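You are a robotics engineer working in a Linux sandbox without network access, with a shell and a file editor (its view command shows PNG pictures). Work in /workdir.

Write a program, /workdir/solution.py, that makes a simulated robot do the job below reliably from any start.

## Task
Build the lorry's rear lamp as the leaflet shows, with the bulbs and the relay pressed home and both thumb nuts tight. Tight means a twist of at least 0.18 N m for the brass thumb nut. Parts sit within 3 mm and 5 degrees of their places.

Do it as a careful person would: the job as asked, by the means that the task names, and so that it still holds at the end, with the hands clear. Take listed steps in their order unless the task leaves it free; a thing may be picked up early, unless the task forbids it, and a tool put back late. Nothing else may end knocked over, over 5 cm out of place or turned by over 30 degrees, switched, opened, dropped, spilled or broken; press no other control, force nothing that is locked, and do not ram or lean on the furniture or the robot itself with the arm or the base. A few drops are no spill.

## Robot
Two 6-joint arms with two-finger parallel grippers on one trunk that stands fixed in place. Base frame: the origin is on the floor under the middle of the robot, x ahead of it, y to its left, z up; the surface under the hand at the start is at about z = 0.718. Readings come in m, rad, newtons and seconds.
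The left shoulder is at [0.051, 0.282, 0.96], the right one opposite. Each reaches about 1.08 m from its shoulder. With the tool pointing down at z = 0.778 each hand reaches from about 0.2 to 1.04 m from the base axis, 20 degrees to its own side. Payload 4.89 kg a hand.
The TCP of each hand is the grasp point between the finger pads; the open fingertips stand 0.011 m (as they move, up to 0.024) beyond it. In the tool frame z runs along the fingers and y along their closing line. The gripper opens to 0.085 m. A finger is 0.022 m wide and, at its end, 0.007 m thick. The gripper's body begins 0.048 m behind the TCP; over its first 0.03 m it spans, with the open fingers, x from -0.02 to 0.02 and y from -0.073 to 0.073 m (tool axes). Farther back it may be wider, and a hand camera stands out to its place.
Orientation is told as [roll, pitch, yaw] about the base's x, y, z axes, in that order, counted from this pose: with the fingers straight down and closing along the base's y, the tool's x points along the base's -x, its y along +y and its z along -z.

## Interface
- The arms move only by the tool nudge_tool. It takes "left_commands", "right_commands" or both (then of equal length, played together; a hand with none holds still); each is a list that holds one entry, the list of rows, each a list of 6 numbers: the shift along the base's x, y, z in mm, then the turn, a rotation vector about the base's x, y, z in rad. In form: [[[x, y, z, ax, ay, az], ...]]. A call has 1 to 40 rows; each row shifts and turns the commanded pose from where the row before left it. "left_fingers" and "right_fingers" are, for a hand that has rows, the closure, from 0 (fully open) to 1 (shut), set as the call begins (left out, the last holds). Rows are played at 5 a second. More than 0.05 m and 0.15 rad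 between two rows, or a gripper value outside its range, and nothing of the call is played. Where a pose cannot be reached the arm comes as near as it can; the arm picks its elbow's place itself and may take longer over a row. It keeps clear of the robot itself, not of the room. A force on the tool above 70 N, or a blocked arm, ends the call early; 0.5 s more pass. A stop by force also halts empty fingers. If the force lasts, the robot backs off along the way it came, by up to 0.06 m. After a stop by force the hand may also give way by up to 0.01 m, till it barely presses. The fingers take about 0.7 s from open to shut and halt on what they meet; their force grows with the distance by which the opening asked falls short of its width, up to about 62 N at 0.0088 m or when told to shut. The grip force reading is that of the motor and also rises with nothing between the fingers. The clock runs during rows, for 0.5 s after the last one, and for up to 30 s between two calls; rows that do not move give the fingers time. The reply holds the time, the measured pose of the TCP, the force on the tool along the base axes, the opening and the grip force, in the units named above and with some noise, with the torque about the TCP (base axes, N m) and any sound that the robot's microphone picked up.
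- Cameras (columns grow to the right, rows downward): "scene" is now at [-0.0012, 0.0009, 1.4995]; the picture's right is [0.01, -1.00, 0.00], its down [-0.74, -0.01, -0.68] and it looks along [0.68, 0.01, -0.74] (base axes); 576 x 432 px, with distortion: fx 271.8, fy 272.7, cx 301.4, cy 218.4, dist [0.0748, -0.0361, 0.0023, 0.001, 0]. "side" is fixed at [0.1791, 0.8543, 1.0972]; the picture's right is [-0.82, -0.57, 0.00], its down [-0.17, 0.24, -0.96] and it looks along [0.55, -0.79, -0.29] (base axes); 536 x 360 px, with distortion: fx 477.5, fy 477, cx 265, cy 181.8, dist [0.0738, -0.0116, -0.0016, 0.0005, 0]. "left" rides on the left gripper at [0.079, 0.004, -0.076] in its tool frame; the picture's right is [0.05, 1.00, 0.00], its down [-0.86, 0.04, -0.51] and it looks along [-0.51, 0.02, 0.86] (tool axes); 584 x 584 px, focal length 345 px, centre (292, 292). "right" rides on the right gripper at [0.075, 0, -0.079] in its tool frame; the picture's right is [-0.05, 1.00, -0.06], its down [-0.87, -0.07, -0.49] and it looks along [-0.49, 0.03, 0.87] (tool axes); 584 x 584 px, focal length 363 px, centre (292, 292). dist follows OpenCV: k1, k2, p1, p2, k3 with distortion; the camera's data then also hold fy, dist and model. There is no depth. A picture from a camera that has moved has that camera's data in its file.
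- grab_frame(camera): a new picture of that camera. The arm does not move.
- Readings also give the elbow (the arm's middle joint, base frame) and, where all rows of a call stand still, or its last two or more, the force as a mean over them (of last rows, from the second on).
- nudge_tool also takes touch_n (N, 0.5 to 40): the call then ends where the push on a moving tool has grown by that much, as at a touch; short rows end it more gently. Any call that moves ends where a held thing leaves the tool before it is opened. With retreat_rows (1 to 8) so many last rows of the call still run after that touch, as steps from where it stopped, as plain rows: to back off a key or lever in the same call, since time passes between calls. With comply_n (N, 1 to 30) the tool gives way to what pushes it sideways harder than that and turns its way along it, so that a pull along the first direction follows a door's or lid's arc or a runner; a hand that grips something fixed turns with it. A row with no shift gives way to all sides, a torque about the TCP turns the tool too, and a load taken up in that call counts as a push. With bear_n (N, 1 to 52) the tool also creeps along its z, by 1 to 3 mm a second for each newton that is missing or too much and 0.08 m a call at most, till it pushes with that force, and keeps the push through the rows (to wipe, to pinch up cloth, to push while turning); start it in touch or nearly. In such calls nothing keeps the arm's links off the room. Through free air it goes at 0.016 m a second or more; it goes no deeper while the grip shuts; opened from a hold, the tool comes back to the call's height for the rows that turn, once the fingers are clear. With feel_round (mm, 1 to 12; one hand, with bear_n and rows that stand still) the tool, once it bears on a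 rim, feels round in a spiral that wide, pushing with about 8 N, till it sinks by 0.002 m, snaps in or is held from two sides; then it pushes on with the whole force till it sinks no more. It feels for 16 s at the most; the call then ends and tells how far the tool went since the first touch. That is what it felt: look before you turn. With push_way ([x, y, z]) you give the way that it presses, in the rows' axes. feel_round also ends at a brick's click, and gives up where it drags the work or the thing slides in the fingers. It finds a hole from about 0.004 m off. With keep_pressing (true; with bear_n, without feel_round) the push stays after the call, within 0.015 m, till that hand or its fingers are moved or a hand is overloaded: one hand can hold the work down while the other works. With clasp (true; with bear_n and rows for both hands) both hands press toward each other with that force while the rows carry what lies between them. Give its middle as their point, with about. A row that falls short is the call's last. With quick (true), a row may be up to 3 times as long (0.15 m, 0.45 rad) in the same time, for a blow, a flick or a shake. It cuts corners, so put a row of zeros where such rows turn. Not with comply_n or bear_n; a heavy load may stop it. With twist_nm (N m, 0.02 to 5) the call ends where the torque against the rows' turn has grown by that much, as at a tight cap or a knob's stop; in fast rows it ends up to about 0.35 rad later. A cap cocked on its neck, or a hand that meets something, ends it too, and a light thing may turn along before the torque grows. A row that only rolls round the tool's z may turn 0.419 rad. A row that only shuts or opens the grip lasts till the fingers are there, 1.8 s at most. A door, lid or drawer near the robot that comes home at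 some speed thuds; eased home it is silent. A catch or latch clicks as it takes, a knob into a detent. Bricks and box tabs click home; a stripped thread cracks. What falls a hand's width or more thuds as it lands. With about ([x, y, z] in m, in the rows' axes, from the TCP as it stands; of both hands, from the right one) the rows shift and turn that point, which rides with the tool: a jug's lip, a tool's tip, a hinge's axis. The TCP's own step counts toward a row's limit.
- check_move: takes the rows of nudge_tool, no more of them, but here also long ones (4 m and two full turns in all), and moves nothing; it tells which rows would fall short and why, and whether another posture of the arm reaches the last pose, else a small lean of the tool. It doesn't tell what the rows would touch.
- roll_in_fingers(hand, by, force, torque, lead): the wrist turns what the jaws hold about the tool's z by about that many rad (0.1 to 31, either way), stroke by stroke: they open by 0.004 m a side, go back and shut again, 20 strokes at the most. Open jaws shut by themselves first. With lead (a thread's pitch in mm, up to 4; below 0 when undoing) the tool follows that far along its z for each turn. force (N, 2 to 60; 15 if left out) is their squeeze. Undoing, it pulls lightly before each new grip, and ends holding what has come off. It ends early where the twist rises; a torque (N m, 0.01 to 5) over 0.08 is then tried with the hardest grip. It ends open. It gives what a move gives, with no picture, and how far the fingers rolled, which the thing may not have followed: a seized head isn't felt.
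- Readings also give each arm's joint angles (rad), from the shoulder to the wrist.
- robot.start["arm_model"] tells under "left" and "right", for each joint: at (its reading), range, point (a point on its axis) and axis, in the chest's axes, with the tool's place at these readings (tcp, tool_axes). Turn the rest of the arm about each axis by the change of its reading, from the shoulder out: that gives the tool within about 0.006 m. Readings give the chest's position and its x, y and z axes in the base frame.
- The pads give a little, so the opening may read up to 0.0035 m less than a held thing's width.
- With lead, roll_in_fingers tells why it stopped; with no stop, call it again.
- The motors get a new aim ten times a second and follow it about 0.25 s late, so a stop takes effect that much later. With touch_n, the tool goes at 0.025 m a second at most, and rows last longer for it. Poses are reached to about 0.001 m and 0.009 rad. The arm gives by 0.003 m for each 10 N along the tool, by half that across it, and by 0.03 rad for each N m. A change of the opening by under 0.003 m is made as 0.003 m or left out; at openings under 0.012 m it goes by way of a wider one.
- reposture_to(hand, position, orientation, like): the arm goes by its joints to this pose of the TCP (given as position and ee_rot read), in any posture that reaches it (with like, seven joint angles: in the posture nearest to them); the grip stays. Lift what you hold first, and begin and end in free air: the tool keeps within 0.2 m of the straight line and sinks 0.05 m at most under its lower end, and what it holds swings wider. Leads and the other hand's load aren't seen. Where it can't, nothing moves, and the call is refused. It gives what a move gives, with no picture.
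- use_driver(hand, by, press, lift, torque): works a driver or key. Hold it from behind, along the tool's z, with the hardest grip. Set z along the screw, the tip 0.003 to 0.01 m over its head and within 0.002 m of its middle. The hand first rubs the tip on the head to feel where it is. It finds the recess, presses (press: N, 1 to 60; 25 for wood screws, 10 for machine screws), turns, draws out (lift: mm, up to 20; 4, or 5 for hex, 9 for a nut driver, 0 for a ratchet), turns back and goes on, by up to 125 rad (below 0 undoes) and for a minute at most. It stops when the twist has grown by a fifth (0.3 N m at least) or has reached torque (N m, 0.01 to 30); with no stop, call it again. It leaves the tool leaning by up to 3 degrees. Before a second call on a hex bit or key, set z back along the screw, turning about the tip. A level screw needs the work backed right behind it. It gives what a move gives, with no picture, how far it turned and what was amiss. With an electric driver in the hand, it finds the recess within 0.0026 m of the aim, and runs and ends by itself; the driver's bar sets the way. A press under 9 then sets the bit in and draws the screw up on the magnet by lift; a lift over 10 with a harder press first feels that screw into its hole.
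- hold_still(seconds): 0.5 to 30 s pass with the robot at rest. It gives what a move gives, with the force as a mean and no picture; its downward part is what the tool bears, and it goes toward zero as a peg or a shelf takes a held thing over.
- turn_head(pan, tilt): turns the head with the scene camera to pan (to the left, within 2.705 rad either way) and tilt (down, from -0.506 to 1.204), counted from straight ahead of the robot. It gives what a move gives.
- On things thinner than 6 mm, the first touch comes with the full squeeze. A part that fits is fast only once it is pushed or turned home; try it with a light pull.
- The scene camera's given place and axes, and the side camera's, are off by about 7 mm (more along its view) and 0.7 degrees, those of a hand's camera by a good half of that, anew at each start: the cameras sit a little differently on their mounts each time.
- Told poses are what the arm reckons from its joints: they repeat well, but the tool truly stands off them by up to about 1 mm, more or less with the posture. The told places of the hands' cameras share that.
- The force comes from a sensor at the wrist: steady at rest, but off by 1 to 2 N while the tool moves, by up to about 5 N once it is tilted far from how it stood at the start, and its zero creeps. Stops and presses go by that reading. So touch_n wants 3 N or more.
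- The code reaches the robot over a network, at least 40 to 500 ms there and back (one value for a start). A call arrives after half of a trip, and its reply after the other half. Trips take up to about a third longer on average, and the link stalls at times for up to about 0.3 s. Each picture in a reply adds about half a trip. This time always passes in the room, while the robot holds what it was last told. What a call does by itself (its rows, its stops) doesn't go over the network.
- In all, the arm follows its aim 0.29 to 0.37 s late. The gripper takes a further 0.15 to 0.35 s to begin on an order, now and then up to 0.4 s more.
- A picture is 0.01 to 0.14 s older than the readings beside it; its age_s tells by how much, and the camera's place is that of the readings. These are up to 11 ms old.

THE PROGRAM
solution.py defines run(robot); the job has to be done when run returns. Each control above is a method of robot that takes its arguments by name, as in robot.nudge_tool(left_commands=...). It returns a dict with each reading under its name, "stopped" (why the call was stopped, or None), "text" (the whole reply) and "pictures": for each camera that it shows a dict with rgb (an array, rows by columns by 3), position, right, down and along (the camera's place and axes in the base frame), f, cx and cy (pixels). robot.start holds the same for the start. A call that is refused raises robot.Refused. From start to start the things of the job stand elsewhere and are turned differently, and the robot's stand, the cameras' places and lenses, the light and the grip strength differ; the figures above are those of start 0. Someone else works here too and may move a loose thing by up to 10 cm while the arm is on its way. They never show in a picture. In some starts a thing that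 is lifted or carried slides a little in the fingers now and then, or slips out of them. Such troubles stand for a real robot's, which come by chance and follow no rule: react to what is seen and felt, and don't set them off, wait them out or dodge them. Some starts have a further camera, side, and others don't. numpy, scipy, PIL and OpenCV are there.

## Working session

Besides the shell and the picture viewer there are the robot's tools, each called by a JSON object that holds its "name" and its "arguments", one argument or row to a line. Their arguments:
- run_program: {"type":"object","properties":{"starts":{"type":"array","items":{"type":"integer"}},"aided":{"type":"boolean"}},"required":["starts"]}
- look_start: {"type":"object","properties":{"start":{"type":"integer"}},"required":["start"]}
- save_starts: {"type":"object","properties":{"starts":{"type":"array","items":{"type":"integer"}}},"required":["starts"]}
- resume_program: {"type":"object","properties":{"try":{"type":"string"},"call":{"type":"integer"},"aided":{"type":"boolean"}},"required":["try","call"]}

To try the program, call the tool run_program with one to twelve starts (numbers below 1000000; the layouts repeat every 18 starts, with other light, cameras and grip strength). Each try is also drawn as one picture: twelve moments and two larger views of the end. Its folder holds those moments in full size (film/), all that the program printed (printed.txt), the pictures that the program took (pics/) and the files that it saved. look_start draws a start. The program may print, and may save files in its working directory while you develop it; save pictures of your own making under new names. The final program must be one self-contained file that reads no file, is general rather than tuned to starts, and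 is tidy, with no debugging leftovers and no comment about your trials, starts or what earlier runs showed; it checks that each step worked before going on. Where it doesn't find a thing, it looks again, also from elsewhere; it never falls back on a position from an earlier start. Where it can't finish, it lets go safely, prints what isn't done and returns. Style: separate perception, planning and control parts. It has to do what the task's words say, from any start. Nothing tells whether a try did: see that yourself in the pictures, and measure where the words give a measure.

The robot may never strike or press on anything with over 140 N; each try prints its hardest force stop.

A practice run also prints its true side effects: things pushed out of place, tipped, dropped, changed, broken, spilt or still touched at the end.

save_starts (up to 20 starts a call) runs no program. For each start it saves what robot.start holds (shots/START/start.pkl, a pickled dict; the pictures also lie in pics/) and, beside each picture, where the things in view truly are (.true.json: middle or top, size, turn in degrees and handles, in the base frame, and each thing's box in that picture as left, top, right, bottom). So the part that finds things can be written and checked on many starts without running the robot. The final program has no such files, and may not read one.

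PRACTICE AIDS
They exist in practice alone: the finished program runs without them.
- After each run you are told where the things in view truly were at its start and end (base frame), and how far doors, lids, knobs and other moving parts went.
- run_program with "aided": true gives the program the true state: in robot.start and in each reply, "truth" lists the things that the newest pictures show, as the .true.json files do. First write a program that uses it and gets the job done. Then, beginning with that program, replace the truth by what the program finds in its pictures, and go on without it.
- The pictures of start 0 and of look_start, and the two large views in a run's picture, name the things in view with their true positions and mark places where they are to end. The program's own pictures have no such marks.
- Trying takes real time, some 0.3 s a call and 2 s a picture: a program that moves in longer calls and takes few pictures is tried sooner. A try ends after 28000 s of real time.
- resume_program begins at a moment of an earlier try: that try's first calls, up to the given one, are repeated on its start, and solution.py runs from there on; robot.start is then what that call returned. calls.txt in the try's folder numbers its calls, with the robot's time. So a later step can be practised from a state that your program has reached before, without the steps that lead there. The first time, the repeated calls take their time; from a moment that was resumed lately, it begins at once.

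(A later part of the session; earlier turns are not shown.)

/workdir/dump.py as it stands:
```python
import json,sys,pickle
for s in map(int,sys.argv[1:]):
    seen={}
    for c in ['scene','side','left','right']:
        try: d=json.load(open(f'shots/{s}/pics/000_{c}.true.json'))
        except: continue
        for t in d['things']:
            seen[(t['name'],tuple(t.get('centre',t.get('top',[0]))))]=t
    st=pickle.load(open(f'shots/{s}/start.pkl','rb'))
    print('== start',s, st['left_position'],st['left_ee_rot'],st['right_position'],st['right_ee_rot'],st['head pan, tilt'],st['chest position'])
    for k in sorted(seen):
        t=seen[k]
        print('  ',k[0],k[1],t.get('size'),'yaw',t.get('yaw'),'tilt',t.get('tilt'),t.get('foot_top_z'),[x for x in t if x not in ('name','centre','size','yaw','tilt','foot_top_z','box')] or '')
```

View /workdir/pics/sc_a.png

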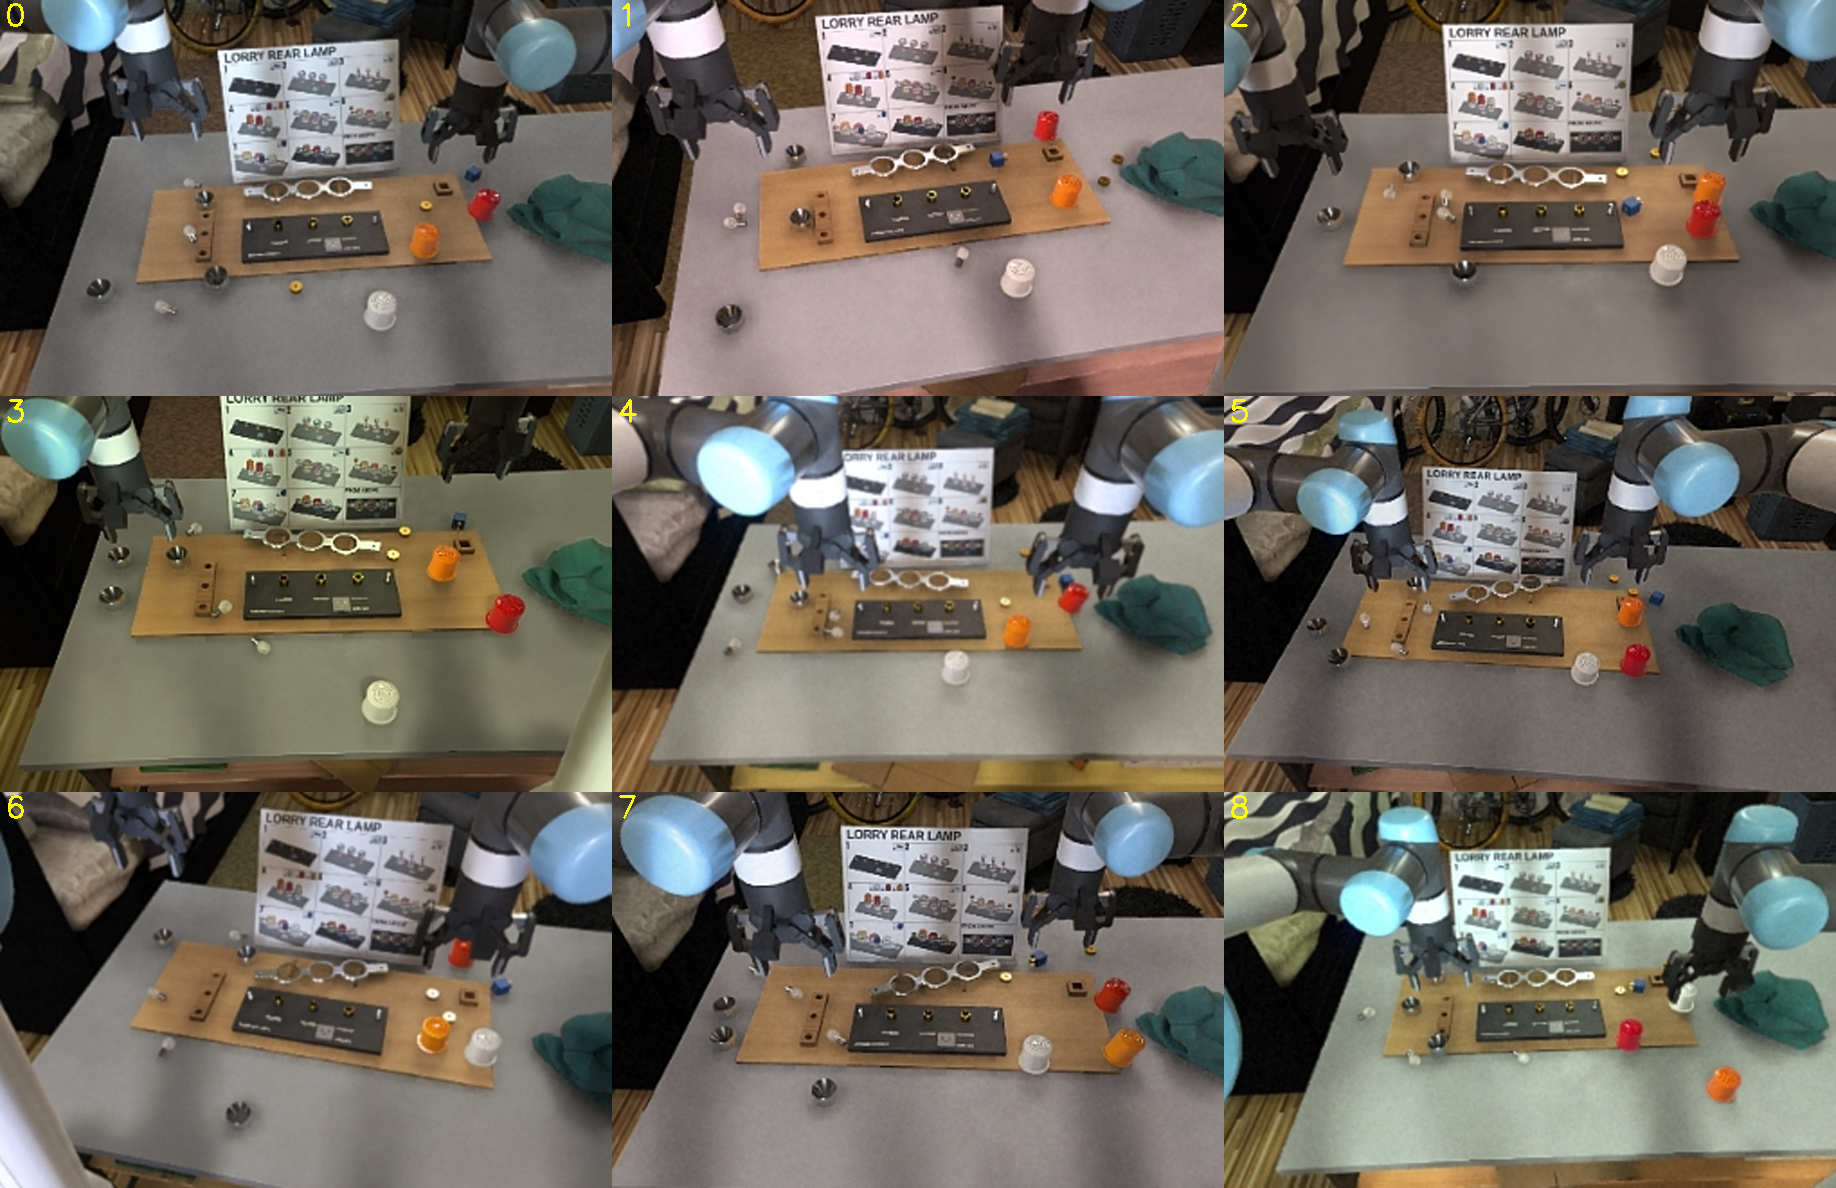

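View /workdir/pics/sc_b.png

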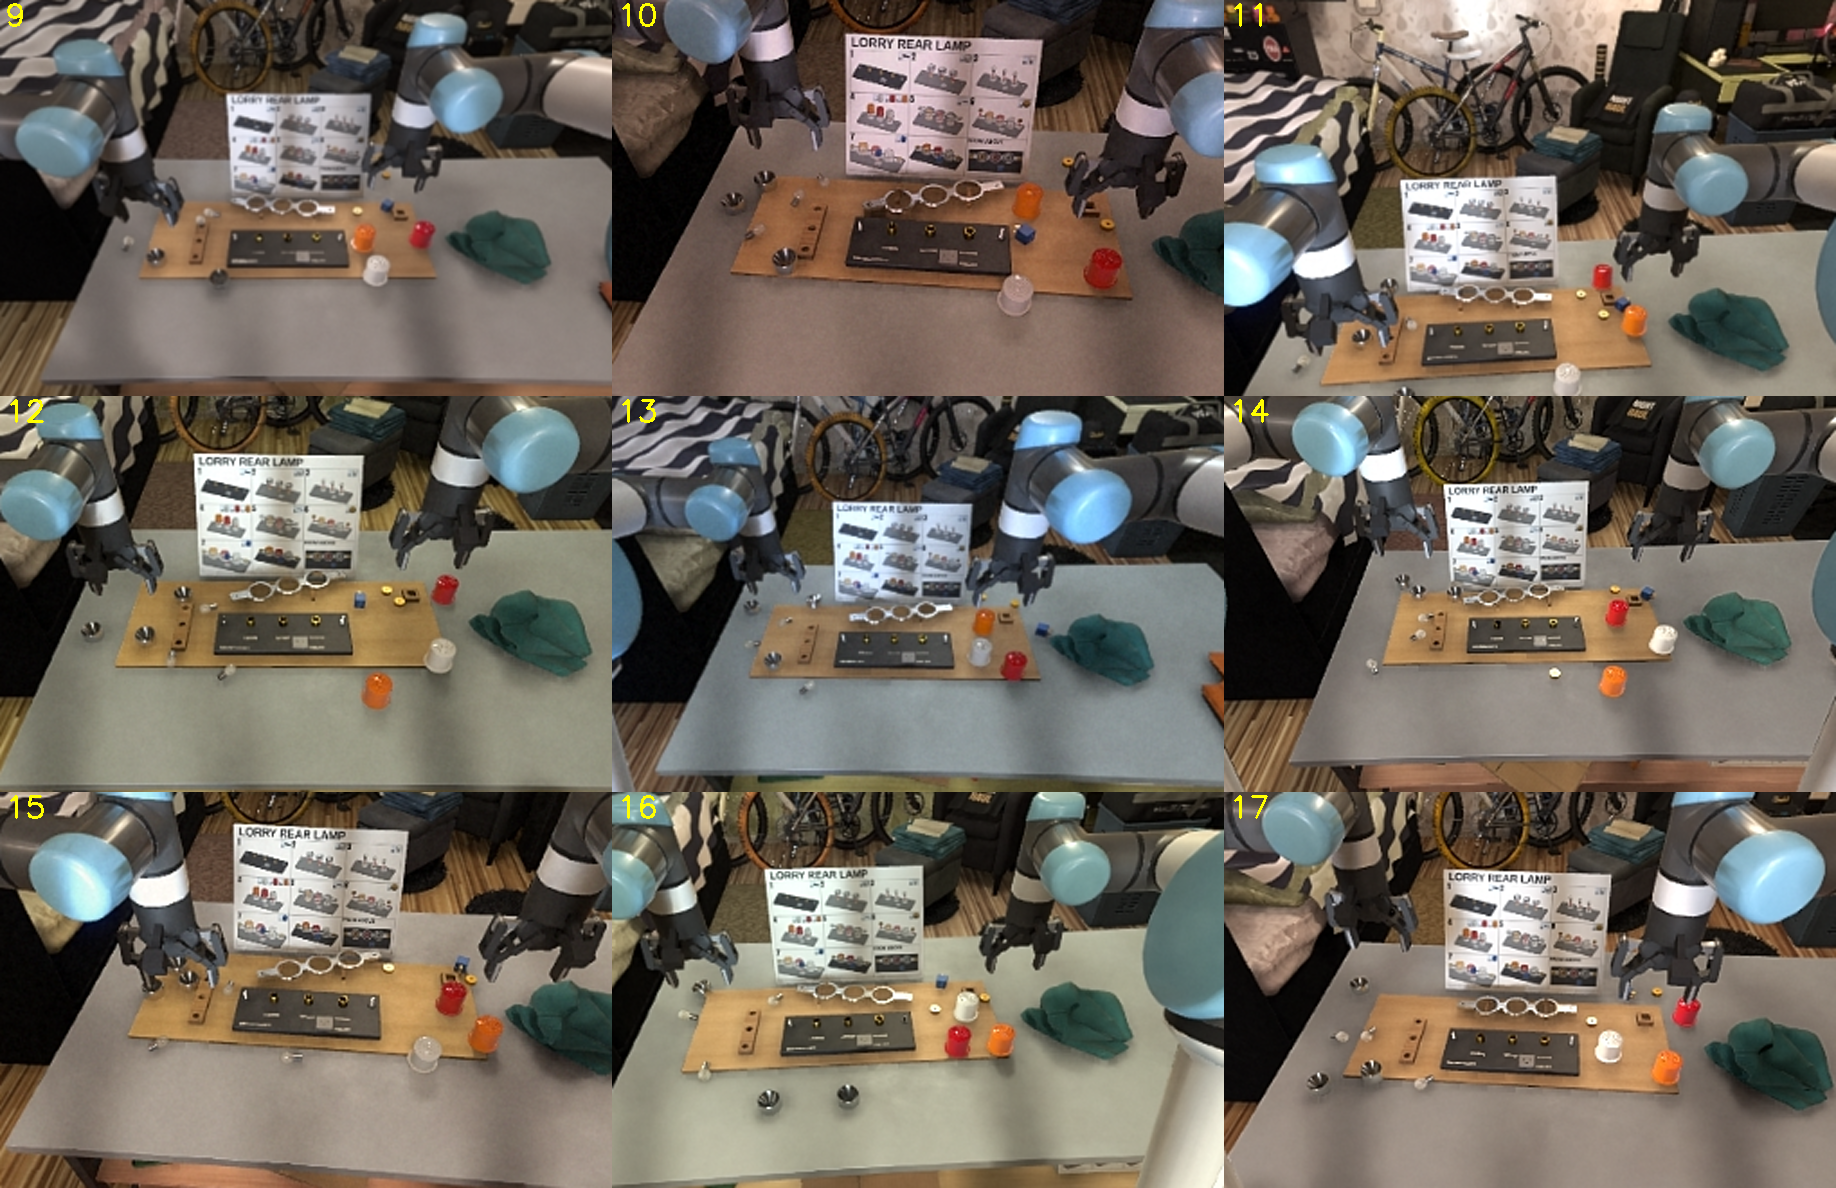

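```bash
cd /workdir; python3 dump.py 9 10 11 12 13 14 15 16 17 | grep -v shorts | sed 's/lamp //; s/\[0\.[0-9]*, 0\.[0-9]*, 0\.[0-9]*\] yaw/yaw/' | cut -c1-100
```

```text
== start 9 [0.4931, 0.3313, 1.0042] [-0.002, 0.0, 0.003] [0.6462, -0.141, 1.01] [-0.002, -0.002, 0.0
   amber lens (0.74, -0.121, 0.754) yaw -124.0 tilt 0 [0.726, 0.782] 
   brass thumb nut (0.864, -0.106, 0.734) yaw 116.0 tilt 0 [0.726, 0.741] 
   brass thumb nut (1.069, -0.205, 0.725) yaw -57.0 tilt 0 [0.717, 0.732] 
   chrome bezel (0.856, 0.123, 0.741) yaw 89.0 tilt 0 [0.736, 0.746] 
   flasher relay (0.902, -0.199, 0.74) yaw -118.0 tilt 90 [0.726, 0.754] 
   bulb (0.661, 0.53, 0.728) yaw 80.0 tilt 81 [0.706, 0.75] 
   bulb (0.745, 0.342, 0.752) yaw -78.0 tilt 0 [0.729, 0.776] 
   bulb (0.804, 0.327, 0.737) yaw -147.0 tilt 80 [0.717, 0.756] 
   kit board (0.745, 0.092, 0.73) yaw -83.0 tilt 0 [0.717, 0.742] 
   reflector (0.563, 0.246, 0.736) yaw 100.0 tilt 14 [0.717, 0.755] 
   reflector (0.609, 0.426, 0.739) yaw -22.0 tilt 0 [0.726, 0.752] 
   reflector (0.792, 0.447, 0.739) yaw -58.0 tilt 0 [0.726, 0.752] 
   rear housing (0.692, 0.085, 0.747) yaw -83.0 tilt 0 [0.726, 0.768] 
   red lens (0.773, -0.281, 0.754) yaw 4.0 tilt 0 [0.726, 0.782] 
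   white lens (0.628, -0.151, 0.754) yaw -16.0 tilt 0 [0.726, 0.782] 
== start 10 [0.6728, 0.2197, 1.0133] [0.0, 0.0, 0.0] [0.5621, -0.2712, 0.9807] [0.0, 0.0, 0.0] [0.03
   amber lens (0.838, -0.223, 0.75) yaw 66.0 tilt 0 [0.723, 0.778] 
   brass thumb nut (0.783, -0.38, 0.73) yaw -143.0 tilt 0 [0.723, 0.737] 
   brass thumb nut (1.001, -0.34, 0.721) yaw 61.0 tilt 0 [0.714, 0.728] 
   chrome bezel (0.861, -0.021, 0.737) yaw -76.0 tilt 0 [0.732, 0.742] 
   flasher relay (0.754, -0.204, 0.736) yaw 133.0 tilt 90 [0.723, 0.75] 
   bulb (0.747, 0.348, 0.733) yaw 72.0 tilt 80 [0.714, 0.753] 
   bulb (0.853, 0.279, 0.733) yaw 104.0 tilt 80 [0.714, 0.753] 
   bulb (0.915, 0.232, 0.733) yaw -27.0 tilt 80 [0.714, 0.753] 
   kit board (0.772, -0.015, 0.726) yaw -93.0 tilt 0 [0.714, 0.738] 
   reflector (0.665, 0.27, 0.735) yaw -34.0 tilt 0 [0.723, 0.748] 
   reflector (0.837, 0.418, 0.727) yaw 87.0 tilt 0 [0.714, 0.739] 
   reflector (0.904, 0.36, 0.735) yaw -77.0 tilt 0 [0.723, 0.748] 
   rear housing (0.719, -0.012, 0.743) yaw -93.0 tilt 0 [0.723, 0.764] 
   red lens (0.652, -0.34, 0.75) yaw -177.0 tilt 0 [0.723, 0.778] 
   white lens (0.587, -0.171, 0.746) yaw -74.0 tilt 9 [0.712, 0.779] 
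== start 11 [0.5356, 0.165, 1.0241] [0.0, 0.0, -0.002] [0.6376, -0.3539, 1.0093] [0.0, 0.0, 0.0] [-0
   amber lens (0.779, -0.413, 0.752) yaw -83.0 tilt 0 [0.725, 0.778] 
   brass thumb nut (0.823, -0.35, 0.732) yaw -150.0 tilt 0 [0.725, 0.739] 
   brass thumb nut (0.909, -0.315, 0.732) yaw -80.0 tilt 0 [0.725, 0.739] 
   chrome bezel (0.943, -0.089, 0.739) yaw -105.0 tilt 0 [0.735, 0.744] 
   flasher relay (0.853, -0.414, 0.739) yaw -120.0 tilt 90 [0.725, 0.752] 
   bulb (0.799, 0.368, 0.727) yaw 52.0 tilt 81 [0.707, 0.748] 
   bulb (0.866, 0.357, 0.727) yaw -3.0 tilt 80 [0.709, 0.746] 
   bulb (0.878, 0.13, 0.736) yaw -39.0 tilt 80 [0.717, 0.754] 
   reflector (0.655, 0.136, 0.729) yaw -16.0 tilt 0 [0.717, 0.741] 
   reflector (0.842, 0.24, 0.738) yaw -27.0 tilt 0 [0.725, 0.75] 
   reflector (1.042, 0.195, 0.729) yaw 167.0 tilt 0 [0.717, 0.741] 
   rear housing (0.786, -0.056, 0.745) yaw -96.0 tilt 0 [0.725, 0.765] 
   red lens (0.962, -0.391, 0.748) yaw -153.0 tilt 11 [0.715, 0.782] 
   white lens (0.634, -0.208, 0.743) yaw 107.0 tilt 0 [0.717, 0.769] 
== start 12 [0.6097, 0.2536, 0.964] [0.0, 0.0, 0.0] [0.5718, -0.2668, 1.0403] [0.0, 0.002, 0.0] [-0.
   amber lens (0.534, -0.223, 0.74) yaw 106.0 tilt 0 [0.713, 0.767] 
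   brass thumb nut (0.804, -0.327, 0.729) yaw -52.0 tilt 0 [0.722, 0.736] 
   brass thumb nut (0.847, -0.303, 0.729) yaw 131.0 tilt 0 [0.722, 0.736] 
   chrome bezel (0.869, -0.054, 0.736) yaw -74.0 tilt 0 [0.731, 0.741] 
   flasher relay (0.815, -0.229, 0.735) yaw -119.0 tilt 90 [0.722, 0.749] 
   bulb (0.602, 0.093, 0.724) yaw 34.0 tilt 80 [0.705, 0.742] 
   bulb (0.637, 0.217, 0.732) yaw -54.0 tilt 80 [0.713, 0.751] 
   bulb (0.797, 0.148, 0.732) yaw -125.0 tilt 80 [0.713, 0.751] 
   kit board (0.76, -0.035, 0.725) yaw -92.0 tilt 0 [0.713, 0.737] 
   reflector (0.701, 0.282, 0.734) yaw -33.0 tilt 0 [0.722, 0.747] 
   reflector (0.729, 0.411, 0.726) yaw 57.0 tilt 0 [0.713, 0.738] 
   reflector (0.839, 0.212, 0.734) yaw 161.0 tilt 0 [0.722, 0.747] 
   rear housing (0.709, -0.034, 0.742) yaw -92.0 tilt 0 [0.722, 0.762] 
   red lens (0.84, -0.449, 0.74) yaw 65.0 tilt 0 [0.713, 0.767] 
   white lens (0.618, -0.374, 0.749) yaw -81.0 tilt 0 [0.722, 0.775] 
== start 13 [0.7064, 0.252, 0.9795] [-0.002, 0.0, -0.002] [0.5606, -0.2177, 1.0483] [0.0, 0.0, -0.00
   amber lens (0.832, -0.288, 0.748) yaw 57.0 tilt 0 [0.72, 0.776] 
   brass thumb nut (0.93, -0.407, 0.728) yaw 22.0 tilt 0 [0.72, 0.735] 
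   brass thumb nut (0.98, -0.313, 0.719) yaw 102.0 tilt 0 [0.711, 0.726] 
   chrome bezel (0.895, -0.044, 0.735) yaw 97.0 tilt 0 [0.73, 0.74] 
   flasher relay (0.809, -0.463, 0.725) yaw 59.0 tilt 90 [0.711, 0.739] 
   bulb (0.622, 0.214, 0.722) yaw 45.0 tilt 81 [0.703, 0.742] 
   bulb (0.787, 0.393, 0.722) yaw -127.0 tilt 80 [0.702, 0.742] 
   bulb (0.87, 0.312, 0.731) yaw -106.0 tilt 80 [0.711, 0.751] 
   kit board (0.799, -0.02, 0.724) yaw -93.0 tilt 0 [0.711, 0.736] 
   reflector (0.704, 0.313, 0.733) yaw 136.0 tilt 0 [0.72, 0.746] 
   reflector (0.948, 0.428, 0.724) yaw -17.0 tilt 0 [0.711, 0.737] 
   reflector (0.968, 0.235, 0.732) yaw -50.0 tilt 20 [0.708, 0.756] 
   rear housing (0.745, -0.018, 0.741) yaw -93.0 tilt 0 [0.72, 0.762] 
   red lens (0.658, -0.333, 0.748) yaw 45.0 tilt 0 [0.72, 0.776] 
   white lens (0.711, -0.254, 0.748) yaw -101.0 tilt 0 [0.72, 0.776] 
== start 14 [0.6514, 0.2381, 1.0675] [0.0, 0.0, 0.0] [0.6894, -0.2728, 1.0378] [0.0, -0.002, -0.002]
   amber lens (0.599, -0.221, 0.742) yaw 124.0 tilt 0 [0.715, 0.769] 
   brass thumb nut (0.629, -0.081, 0.722) yaw 14.0 tilt 0 [0.715, 0.729] 
   brass thumb nut (0.96, -0.276, 0.731) yaw -156.0 tilt 0 [0.723, 0.738] 
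   chrome bezel (0.925, 0.031, 0.738) yaw 104.0 tilt 0 [0.733, 0.743] 
   flasher relay (0.935, -0.371, 0.737) yaw -114.0 tilt 90 [0.723, 0.751] 
   bulb (0.638, 0.388, 0.725) yaw 111.0 tilt 80 [0.704, 0.747] 
   bulb (0.746, 0.292, 0.734) yaw 68.0 tilt 80 [0.715, 0.753] 
   bulb (0.82, 0.283, 0.734) yaw 4.0 tilt 80 [0.715, 0.753] 
   kit board (0.815, -0.002, 0.727) yaw -87.0 tilt 0 [0.715, 0.739] 
   reflector (0.924, 0.213, 0.736) yaw -111.0 tilt 0 [0.723, 0.749] 
   reflector (0.924, 0.324, 0.736) yaw -163.0 tilt 0 [0.723, 0.749] 
   reflector (0.989, 0.386, 0.727) yaw -59.0 tilt 0 [0.715, 0.74] 
   rear housing (0.763, -0.004, 0.744) yaw -87.0 tilt 0 [0.723, 0.764] 
   red lens (0.839, -0.264, 0.751) yaw 50.0 tilt 0 [0.723, 0.778] 
   white lens (0.737, -0.368, 0.751) yaw 173.0 tilt 0 [0.723, 0.778] 
== start 15 [0.5293, 0.1853, 1.0211] [0.0, 0.0, 0.0] [0.515, -0.3195, 1.0483] [0.0, -0.002, 0.0] [-0
   amber lens (0.659, -0.389, 0.755) yaw -150.0 tilt 0 [0.727, 0.782] 
   brass thumb nut (0.842, -0.407, 0.735) yaw 153.0 tilt 0 [0.727, 0.742] 
   brass thumb nut (0.884, -0.215, 0.735) yaw 95.0 tilt 0 [0.727, 0.742] 
   chrome bezel (0.891, -0.045, 0.742) yaw 105.0 tilt 0 [0.737, 0.747] 
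   flasher relay (0.891, -0.394, 0.741) yaw -46.0 tilt 90 [0.727, 0.755] 
   bulb (0.609, 0.023, 0.729) yaw -142.0 tilt 80 [0.71, 0.748] 
   bulb (0.646, 0.306, 0.729) yaw 37.0 tilt 80 [0.708, 0.751] 
   bulb (0.811, 0.173, 0.738) yaw -66.0 tilt 80 [0.718, 0.757] 
   kit board (0.788, -0.018, 0.731) yaw -94.0 tilt 0 [0.718, 0.743] 
   reflector (0.802, 0.348, 0.74) yaw -128.0 tilt 0 [0.727, 0.753] 
   reflector (0.829, 0.268, 0.74) yaw -76.0 tilt 0 [0.727, 0.753] 
   reflector (0.887, 0.305, 0.74) yaw 19.0 tilt 0 [0.727, 0.753] 
   rear housing (0.735, -0.013, 0.748) yaw -94.0 tilt 0 [0.727, 0.769] 
   red lens (0.764, -0.341, 0.755) yaw 38.0 tilt 0 [0.727, 0.782] 
   white lens (0.603, -0.252, 0.752) yaw 41.0 tilt 12 [0.716, 0.788] 
== start 16 [0.6922, 0.2388, 1.0016] [0.0, 0.002, 0.0] [0.683, -0.3564, 0.9897] [0.0, -0.002, -0.002
   amber lens (0.707, -0.385, 0.756) yaw -142.0 tilt 0 [0.729, 0.784] 
   brass thumb nut (0.848, -0.255, 0.736) yaw -88.0 tilt 0 [0.729, 0.744] 
   brass thumb nut (0.877, -0.396, 0.736) yaw -58.0 tilt 0 [0.729, 0.744] 
   chrome bezel (0.934, -0.049, 0.744) yaw -104.0 tilt 0 [0.739, 0.748] 
   flasher relay (0.963, -0.298, 0.743) yaw -37.0 tilt 90 [0.729, 0.756] 
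   bulb (0.709, 0.307, 0.735) yaw -135.0 tilt 103 [0.714, 0.755] 
   bulb (0.909, 0.38, 0.731) yaw -163.0 tilt 80 [0.711, 0.75] 
   bulb (0.94, 0.161, 0.739) yaw -97.0 tilt 80 [0.72, 0.759] 
   kit board (0.843, -0.027, 0.732) yaw -93.0 tilt 0 [0.72, 0.745] 
   reflector (0.596, -0.01, 0.733) yaw 132.0 tilt 0 [0.72, 0.746] 
   reflector (0.602, 0.158, 0.733) yaw 93.0 tilt 0 [0.72, 0.746] 
   reflector (1.007, 0.358, 0.739) yaw 89.0 tilt 15 [0.72, 0.758] 
   rear housing (0.79, -0.024, 0.75) yaw -93.0 tilt 0 [0.729, 0.77] 
   red lens (0.713, -0.282, 0.756) yaw 125.0 tilt 0 [0.729, 0.784] 
   white lens (0.833, -0.334, 0.756) yaw 74.0 tilt 0 [0.729, 0.784] 
== start 17 [0.65, 0.3365, 1.0484] [0.0, 0.0, 0.0] [0.5442, -0.1343, 1.0639] [0.002, -0.002, 0.002] 
   amber lens (0.676, -0.233, 0.757) yaw -114.0 tilt 0 [0.73, 0.783] 
   brass thumb nut (0.818, -0.07, 0.737) yaw 126.0 tilt 0 [0.73, 0.745] 
   brass thumb nut (0.963, -0.242, 0.729) yaw -89.0 tilt 0 [0.722, 0.736] 
   chrome bezel (0.848, 0.12, 0.745) yaw -87.0 tilt 0 [0.74, 0.749] 
   flasher relay (0.946, -0.164, 0.735) yaw -117.0 tilt 90 [0.722, 0.748] 
   bulb (0.592, 0.292, 0.735) yaw -146.0 tilt 97 [0.716, 0.755] 
   bulb (0.709, 0.532, 0.732) yaw -18.0 tilt 81 [0.712, 0.753] 
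   bulb (0.716, 0.459, 0.741) yaw -70.0 tilt 80 [0.722, 0.759] 
   kit board (0.752, 0.116, 0.734) yaw -87.0 tilt 0 [0.722, 0.745] 
   reflector (0.56, 0.514, 0.734) yaw -23.0 tilt 0 [0.722, 0.746] 
   reflector (0.6, 0.409, 0.743) yaw 107.0 tilt 0 [0.73, 0.755] 
   reflector (0.897, 0.55, 0.734) yaw -9.0 tilt 0 [0.722, 0.746] 
   rear housing (0.701, 0.113, 0.75) yaw -87.0 tilt 0 [0.73, 0.77] 
   red lens (0.877, -0.303, 0.748) yaw 31.0 tilt 0 [0.722, 0.775] 
   white lens (0.725, -0.11, 0.757) yaw 79.0 tilt 0 [0.73, 0.783] 
```

{"name": "look_start", "arguments": {
  "start": 10
}}

```text
time: 0.0
left_position: [0.6728, 0.2197, 1.0133]
left_ee_rot: [0.0, 0.0, 0.0]
left_wrist_force: [0.0, 0.0, 0.0]
left_wrist_torque: [0.0, 0.0, 0.0]
left_opening: 0.0851
left_gripper_force: 0.0
left_joint angles: [0.106, 0.367, 0.0, 1.466, 1.833, 1.571, 0.106]
left_elbow: [0.211, 0.3972, 1.3571]
right_position: [0.5621, -0.2712, 0.9807]
right_ee_rot: [0.0, 0.0, 0.0]
right_wrist_force: [0.0, 0.0, 0.0]
right_wrist_torque: [0.0, 0.0, 0.0]
right_opening: 0.0851
right_gripper_force: 0.1
right_joint angles: [0.03, 0.113, 0.0, 1.876, 1.99, 1.571, 0.03]
right_elbow: [0.108, -0.4122, 1.382]
chest position: [0.0, -0.0001, 0.96]
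chest axes: [[1.0, 0.0, 0.0], [0.0, 1.0, 0.0], [0.0, 0.0, 1.0]]
head pan, tilt: [0.03, 0.822]
pictures: runs/002_start10/pics/000_scene.png, runs/002_start10/pics/000_right.png, runs/002_start10/pics/000_left.png, runs/002_start10/pics/000_side.png
```

View /workdir/runs/002_start10/pics/000_right.png

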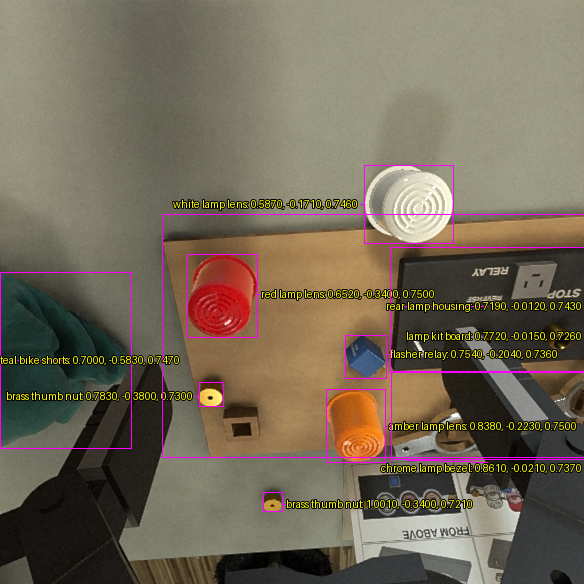

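```bash
mkdir -p /workdir/dev; cd /workdir; cat > dev/base.py <<'E'
import numpy as np, cv2, pickle, time
from scipy.spatial.transform import Rotation as Rot
R0=np.diag([-1.,1.,-1.])
def rz(a): return Rot.from_rotvec([0,0,a]).as_matrix()
def ry(a): return Rot.from_rotvec([0,a,0]).as_matrix()
def rx(a): return Rot.from_rotvec([a,0,0]).as_matrix()
D=np.radians
class Rig:
    def __init__(s,robot):
        s.robot=robot; s.last=robot.start; s.n=0
        s.cam={}
        for h in ('left','right'):
            pic=robot.start['pictures'].get(h) or robot.grab_frame(camera=h)['pictures'][h]
            p,R=s.pose(h)
            s.cam[h]=(R.T@(pic['position']-p),R.T@np.array([pic['right'],pic['down'],pic['along']]).T)
    def pose(s,h):
        return np.array(s.last[h+'_position']),Rot.from_euler('xyz',s.last[h+'_ee_rot']).as_matrix()@R0
    def nudge(s,h,rows,grip=None,**kw):
        kw[h+'_commands']=[[[float(v) for v in r] for r in rows]]
        if grip is not None: kw[h+'_fingers']=float(np.clip(1-grip/0.085,0,1))
        s.last=s.robot.nudge_tool(**kw)
        if s.last['stopped']: print('  stopped:',s.last['stopped'])
        return s.last
    def move(s,h,p,R=None,grip=None,step=0.04,astep=0.14,**kw):
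        p0,Rc=s.pose(h)
        if R is None: R=Rc
        d=np.array(p)-p0; w=Rot.from_matrix(R@Rc.T).as_rotvec()
        n=int(max(1,np.ceil(np.linalg.norm(d)/step),np.ceil(np.linalg.norm(w)/astep)))
        rows=[list(d*1000/n)+list(w/n)]*n
        while rows:
            r=s.nudge(h,rows[:40],grip,**kw); rows=rows[40:]
            if r['stopped']: break
        return r
    def look_pose(s,h,target,dist,R,pix=(0,-0.15)):
        t,C=s.cam[h]
        d=R@C@np.array([pix[0],pix[1],1.]); d/=np.linalg.norm(d)
        return np.array(target)-d*dist-R@t
    def snap(s,h,name=None):
        r=s.robot.grab_frame(camera=h); pic=r['pictures'][h]
        if name:
            pickle.dump(dict(pic=pic,truth=r.get('truth'),last={k:v for k,v in s.last.items() if k not in('pictures',)}),open(name+'.pkl','wb'))
        return r
E
cat > dev/e1.py <<'E'
def run(robot):
    g=Rig(robot)
    print(robot.start.get('truth'))
    print([m for m in dir(robot) if not m.startswith('_')])
    r=g.move('right',[0.55,-0.4,1.0])
    print(r['text']); print({k:v for k,v in r.items() if k not in('pictures','text','truth')}); print(r['pictures'].keys())
    h='left'
    R=rz(D(5))@ry(D(-30))@R0
    for i,(y,f) in enumerate([(0.03,0.5),(0.13,0.7),(-0.07,0.7),(-0.09,0.45),(0.03,0.45),(0.15,0.45),(0.15,0.18),(0.03,0.18),(-0.1,0.18)]):
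        tg=np.array([0.96+0.15*f-0.087*(y-0.03),y,0.72+0.257*f])
        p=g.look_pose(h,tg,0.33 if i==0 else 0.17,R,pix=(0,-0.2))
        r=g.move(h,p,R); print(p,g.pose(h)[0],r['time'])
        r=g.snap(h,'leaf%d'%i)
    print(r['text']); print(r.keys())
    g.move(h,[0.7,0.1,0.95],R0)
    for nm,tg,dist in [('hous',(0.737,0.006,0.75),0.26),('housL',(0.745,0.1,0.75),0.15),('housM',(0.73,-0.02,0.75),0.15),('housR',(0.76,-0.1,0.75),0.15),('bez',(0.885,0.019,0.741),0.24),('bezL',(0.878,0.1,0.741),0.15),('bezR',(0.89,-0.07,0.741),0.15),('bulb',(0.739,0.274,0.737),0.14),('refl',(0.844,0.259,0.739),0.14),('nut',(0.6,0.041,0.725),0.14),('wl',(0.535,-0.123,0.745),0.17)]:
        p=g.look_pose(h,tg,dist,R0,pix=(0,-0.25))
        c=g.pose(h)[0]
        g.move(h,[c[0],c[1],max(c[2],0.84)]); g.move(h,[p[0],p[1],max(p[2],0.84)])
        r=g.move(h,p,R0); print(nm,p,g.pose(h)[0],r['time'])
        g.snap(h,nm)
    g.move(h,[0.55,-0.1,1.0]);g.move(h,[0.55,0.4,1.0])
    h='right'
    for nm,tg,dist,yaw in [('al',(0.709,-0.231,0.753),0.17,0),('rel0',(0.957,-0.391,0.731),0.17,0),('rel1',(0.957,-0.391,0.731),0.14,-90),('rel2',(0.957,-0.391,0.731),0.14,-160),('rel0b',(0.957,-0.391,0.731),0.17,0),('rel3',(0.957,-0.391,0.731),0.14,90)]:
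        R=rz(D(yaw))@R0
        p=g.look_pose(h,tg,dist,R,pix=(0,-0.25))
        c=g.pose(h)[0]
        g.move(h,[c[0],c[1],max(c[2],0.84)]); g.move(h,[p[0],p[1],max(p[2],0.84)],R)
        r=g.move(h,p,R); print(nm,p,g.pose(h)[0],r['time'],r['right_joint angles'])
        g.snap(h,nm)
E
cat dev/base.py dev/e1.py > solution.py
```

```text
(no output)
```

{"name": "run_program", "arguments": {
  "starts": [0],
  "aided": true
}}

```text
start 0: the program ran to its end; ended at 105 s after 90 calls; force stops 0; side effects: none; picture: runs/003_start0/film.png
truly, at the start (base frame, m): lamp reflector middle [0.588, 0.426, 0.73], turned -58.0 degrees; amber lamp lens middle [0.709, -0.231, 0.753], turned 52.0 degrees; lamp reflector middle [0.616, 0.201, 0.736], turned -85.0 degrees; red lamp lens middle [0.826, -0.382, 0.749], turned 133.0 degrees; lamp reflector middle [0.844, 0.259, 0.739], turned -158.0 degrees; white lamp lens middle [0.535, -0.123, 0.745], turned 85.0 degrees; chrome lamp bezel middle [0.885, 0.019, 0.741], turned -85.0 degrees; lamp bulb middle [0.739, 0.274, 0.737], turned 150.0 degrees; lamp bulb middle [0.919, 0.302, 0.728], turned -42.0 degrees; lamp bulb middle [0.548, 0.291, 0.728], turned -22.0 degrees; brass thumb nut middle [0.6, 0.041, 0.725], turned -36.0 degrees; brass thumb nut middle [0.831, -0.253, 0.734], turned 45.0 degrees; flasher relay middle [0.957, -0.391, 0.731], turned -53.0 degrees; rear lamp housing middle [0.737, 0.006, 0.747], turned -85.0 degrees; lamp kit board middle [0.788, 0.01, 0.73], turned -85.0 degrees; teal bike shorts middle [0.799, -0.562, 0.751], its own corners (two of the hem, then the upper outer ends) [[0.751, -0.556, 0.719], [0.767, -0.673, 0.719], [0.877, -0.678, 0.723], [0.889,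 -0.526, 0.721]], the middle of its top edge [0.827, -0.637, 0.719], 19% lying open
truly, at the end (base frame, m): lamp reflector middle [0.588, 0.426, 0.73], turned -58.0 degrees; amber lamp lens middle [0.709, -0.231, 0.753], turned 52.0 degrees; lamp reflector middle [0.616, 0.201, 0.736], turned -85.0 degrees; red lamp lens middle [0.826, -0.382, 0.749], turned 133.0 degrees; lamp reflector middle [0.844, 0.259, 0.739], turned -158.0 degrees; white lamp lens middle [0.535, -0.123, 0.745], turned 85.0 degrees; chrome lamp bezel middle [0.885, 0.019, 0.741], turned -85.0 degrees; lamp bulb middle [0.739, 0.274, 0.737], turned 150.0 degrees; lamp bulb middle [0.919, 0.302, 0.728], turned -42.0 degrees; lamp bulb middle [0.548, 0.291, 0.728], turned -22.0 degrees; brass thumb nut middle [0.6, 0.041, 0.725], turned -36.0 degrees; brass thumb nut middle [0.831, -0.253, 0.734], turned 45.0 degrees; flasher relay middle [0.957, -0.391, 0.731], turned -53.0 degrees; teal bike shorts middle [0.799, -0.562, 0.751], its own corners (two of the hem, then the upper outer ends) [[0.751, -0.556, 0.719], [0.767, -0.673, 0.719], [0.877, -0.678, 0.723], [0.889, -0.526, 0.721]], the middle of its top edge [0.827, -0.637, 0.719], 19% lying open; lamp leaflet middle [1.055, 0.009, 0.851], turned -82.0 degrees; lamp kit board middle [0.788, 0.01, 0.73], turned -85.0 degrees
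ight_joint angles': [-0.237, 0.016, 0.0, 1.929, 1.946, 1.567, -0.237], 'right_elbow': [0.0681, -0.4151, 1.385], "right joints allow a turn about the tool's z of": [3.142, -2.793], 'chest position': [-0.0, 0.0001, 0.9599], 'chest axes': [[1.0, -0.0001, 0.0], [0.0001, 1.0, 0.0], [0.0, 0.0, 1.0]], 'head pan, tilt': [0.01, 0.829]}
dict_keys([])
[0.89321784 0.00892496 1.03807207] [0.8924 0.009  1.0385] 4.6
[1.03475685 0.1218477  0.98470766] [1.0122 0.1068 0.9918] 6.8
[ 1.05215685 -0.0781523   0.98470766] [1.0115 0.1029 0.9922] 8.0
[ 1.01639685 -0.0981523   0.92045766] [1.0095 0.0925 0.9877] 9.2
[1.00595685 0.0218477  0.92045766] [1.0076 0.0778 0.9718] 10.4
[0.99551685 0.1418477  0.92045766] [0.9954 0.1418 0.9205] 12.2
[0.95501685 0.1418477  0.85106766] [0.9546 0.1411 0.8514] 13.8
[0.96545685 0.0218477  0.85106766] [0.9658 0.0222 0.851 ] 15.6
[ 0.97676685 -0.1081523   0.85106766] [ 0.9687 -0.0325  0.8502] 17.2
taken
dict_keys(['stopped', 'text', 'taken', 'truth', 'pictures'])
hous [ 0.74253559 -0.00101673  0.92334203] [ 0.7422 -0.0012  0.9234] 24.4
housL [0.78153207 0.0943865  0.81780886] [0.7817 0.0939 0.8178] 29.2
housM [ 0.76653207 -0.0256135   0.81780886] [ 0.766  -0.0255  0.8187] 33.0
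housR [ 0.79653207 -0.1056135   0.81780886] [ 0.7972 -0.1049  0.8175] 36.7
bez [0.89617131 0.0122384  0.89515418] [ 0.8528 -0.0344  0.8724] 40.3
bezL [0.91453207 0.0943865  0.80880886] [0.9138 0.0934 0.8083] 44.2
bezR [ 0.92653207 -0.0756135   0.80880886] [0.9132 0.0765 0.8387] 47.5
bulb [0.77834993 0.26851407 0.79521494] [0.7778 0.2679 0.7952] 52.3
refl [0.88334993 0.25351407 0.79721494] [0.8836 0.254  0.7971] 56.5
nut [0.63934993 0.03551407 0.78321494] [0.6395 0.0351 0.7828] 61.7
wl [ 0.56589635 -0.12886863  0.83199671] [ 0.5659 -0.1285  0.8331] 65.9
al [ 0.73782886 -0.23915542  0.83737461] [ 0.7383 -0.239   0.8382] 75.7 [0.068, 0.661, 0.0, 1.489, 2.152, 1.571, 0.07]
rel0 [ 0.98582886 -0.39915542  0.81537461] [ 0.9808 -0.3978  0.8273] 80.4 [-0.122, 1.428, 0.0, 0.019, 1.454, 1.569, -0.12]
rel1 [ 0.95011584 -0.42783589  0.78649086] [ 0.9503 -0.4278  0.7868] 86.5 [-0.161, 1.204, 0.0, 0.581, 1.787, 1.569, 1.407]
rel2 [ 0.92003106 -0.39712963  0.78649086] [ 0.9198 -0.3967  0.7856] 91.8 [-0.129, 1.101, 0.0, 0.792, 1.888, 1.567, 2.663]
rel0b [ 0.98582886 -0.39915542  0.81537461] [ 0.9818 -0.399   0.8219] 99.0 [-0.124, 1.431, 0.0, 0.026, 1.466, 1.571, -0.072]
rel3 [ 0.96388416 -0.35416411  0.78649086] [ 0.9636 -0.3539  0.7863] 104.7 [-0.075, 1.286, 0.0, 0.414, 1.698, 1.573, -1.644]
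```

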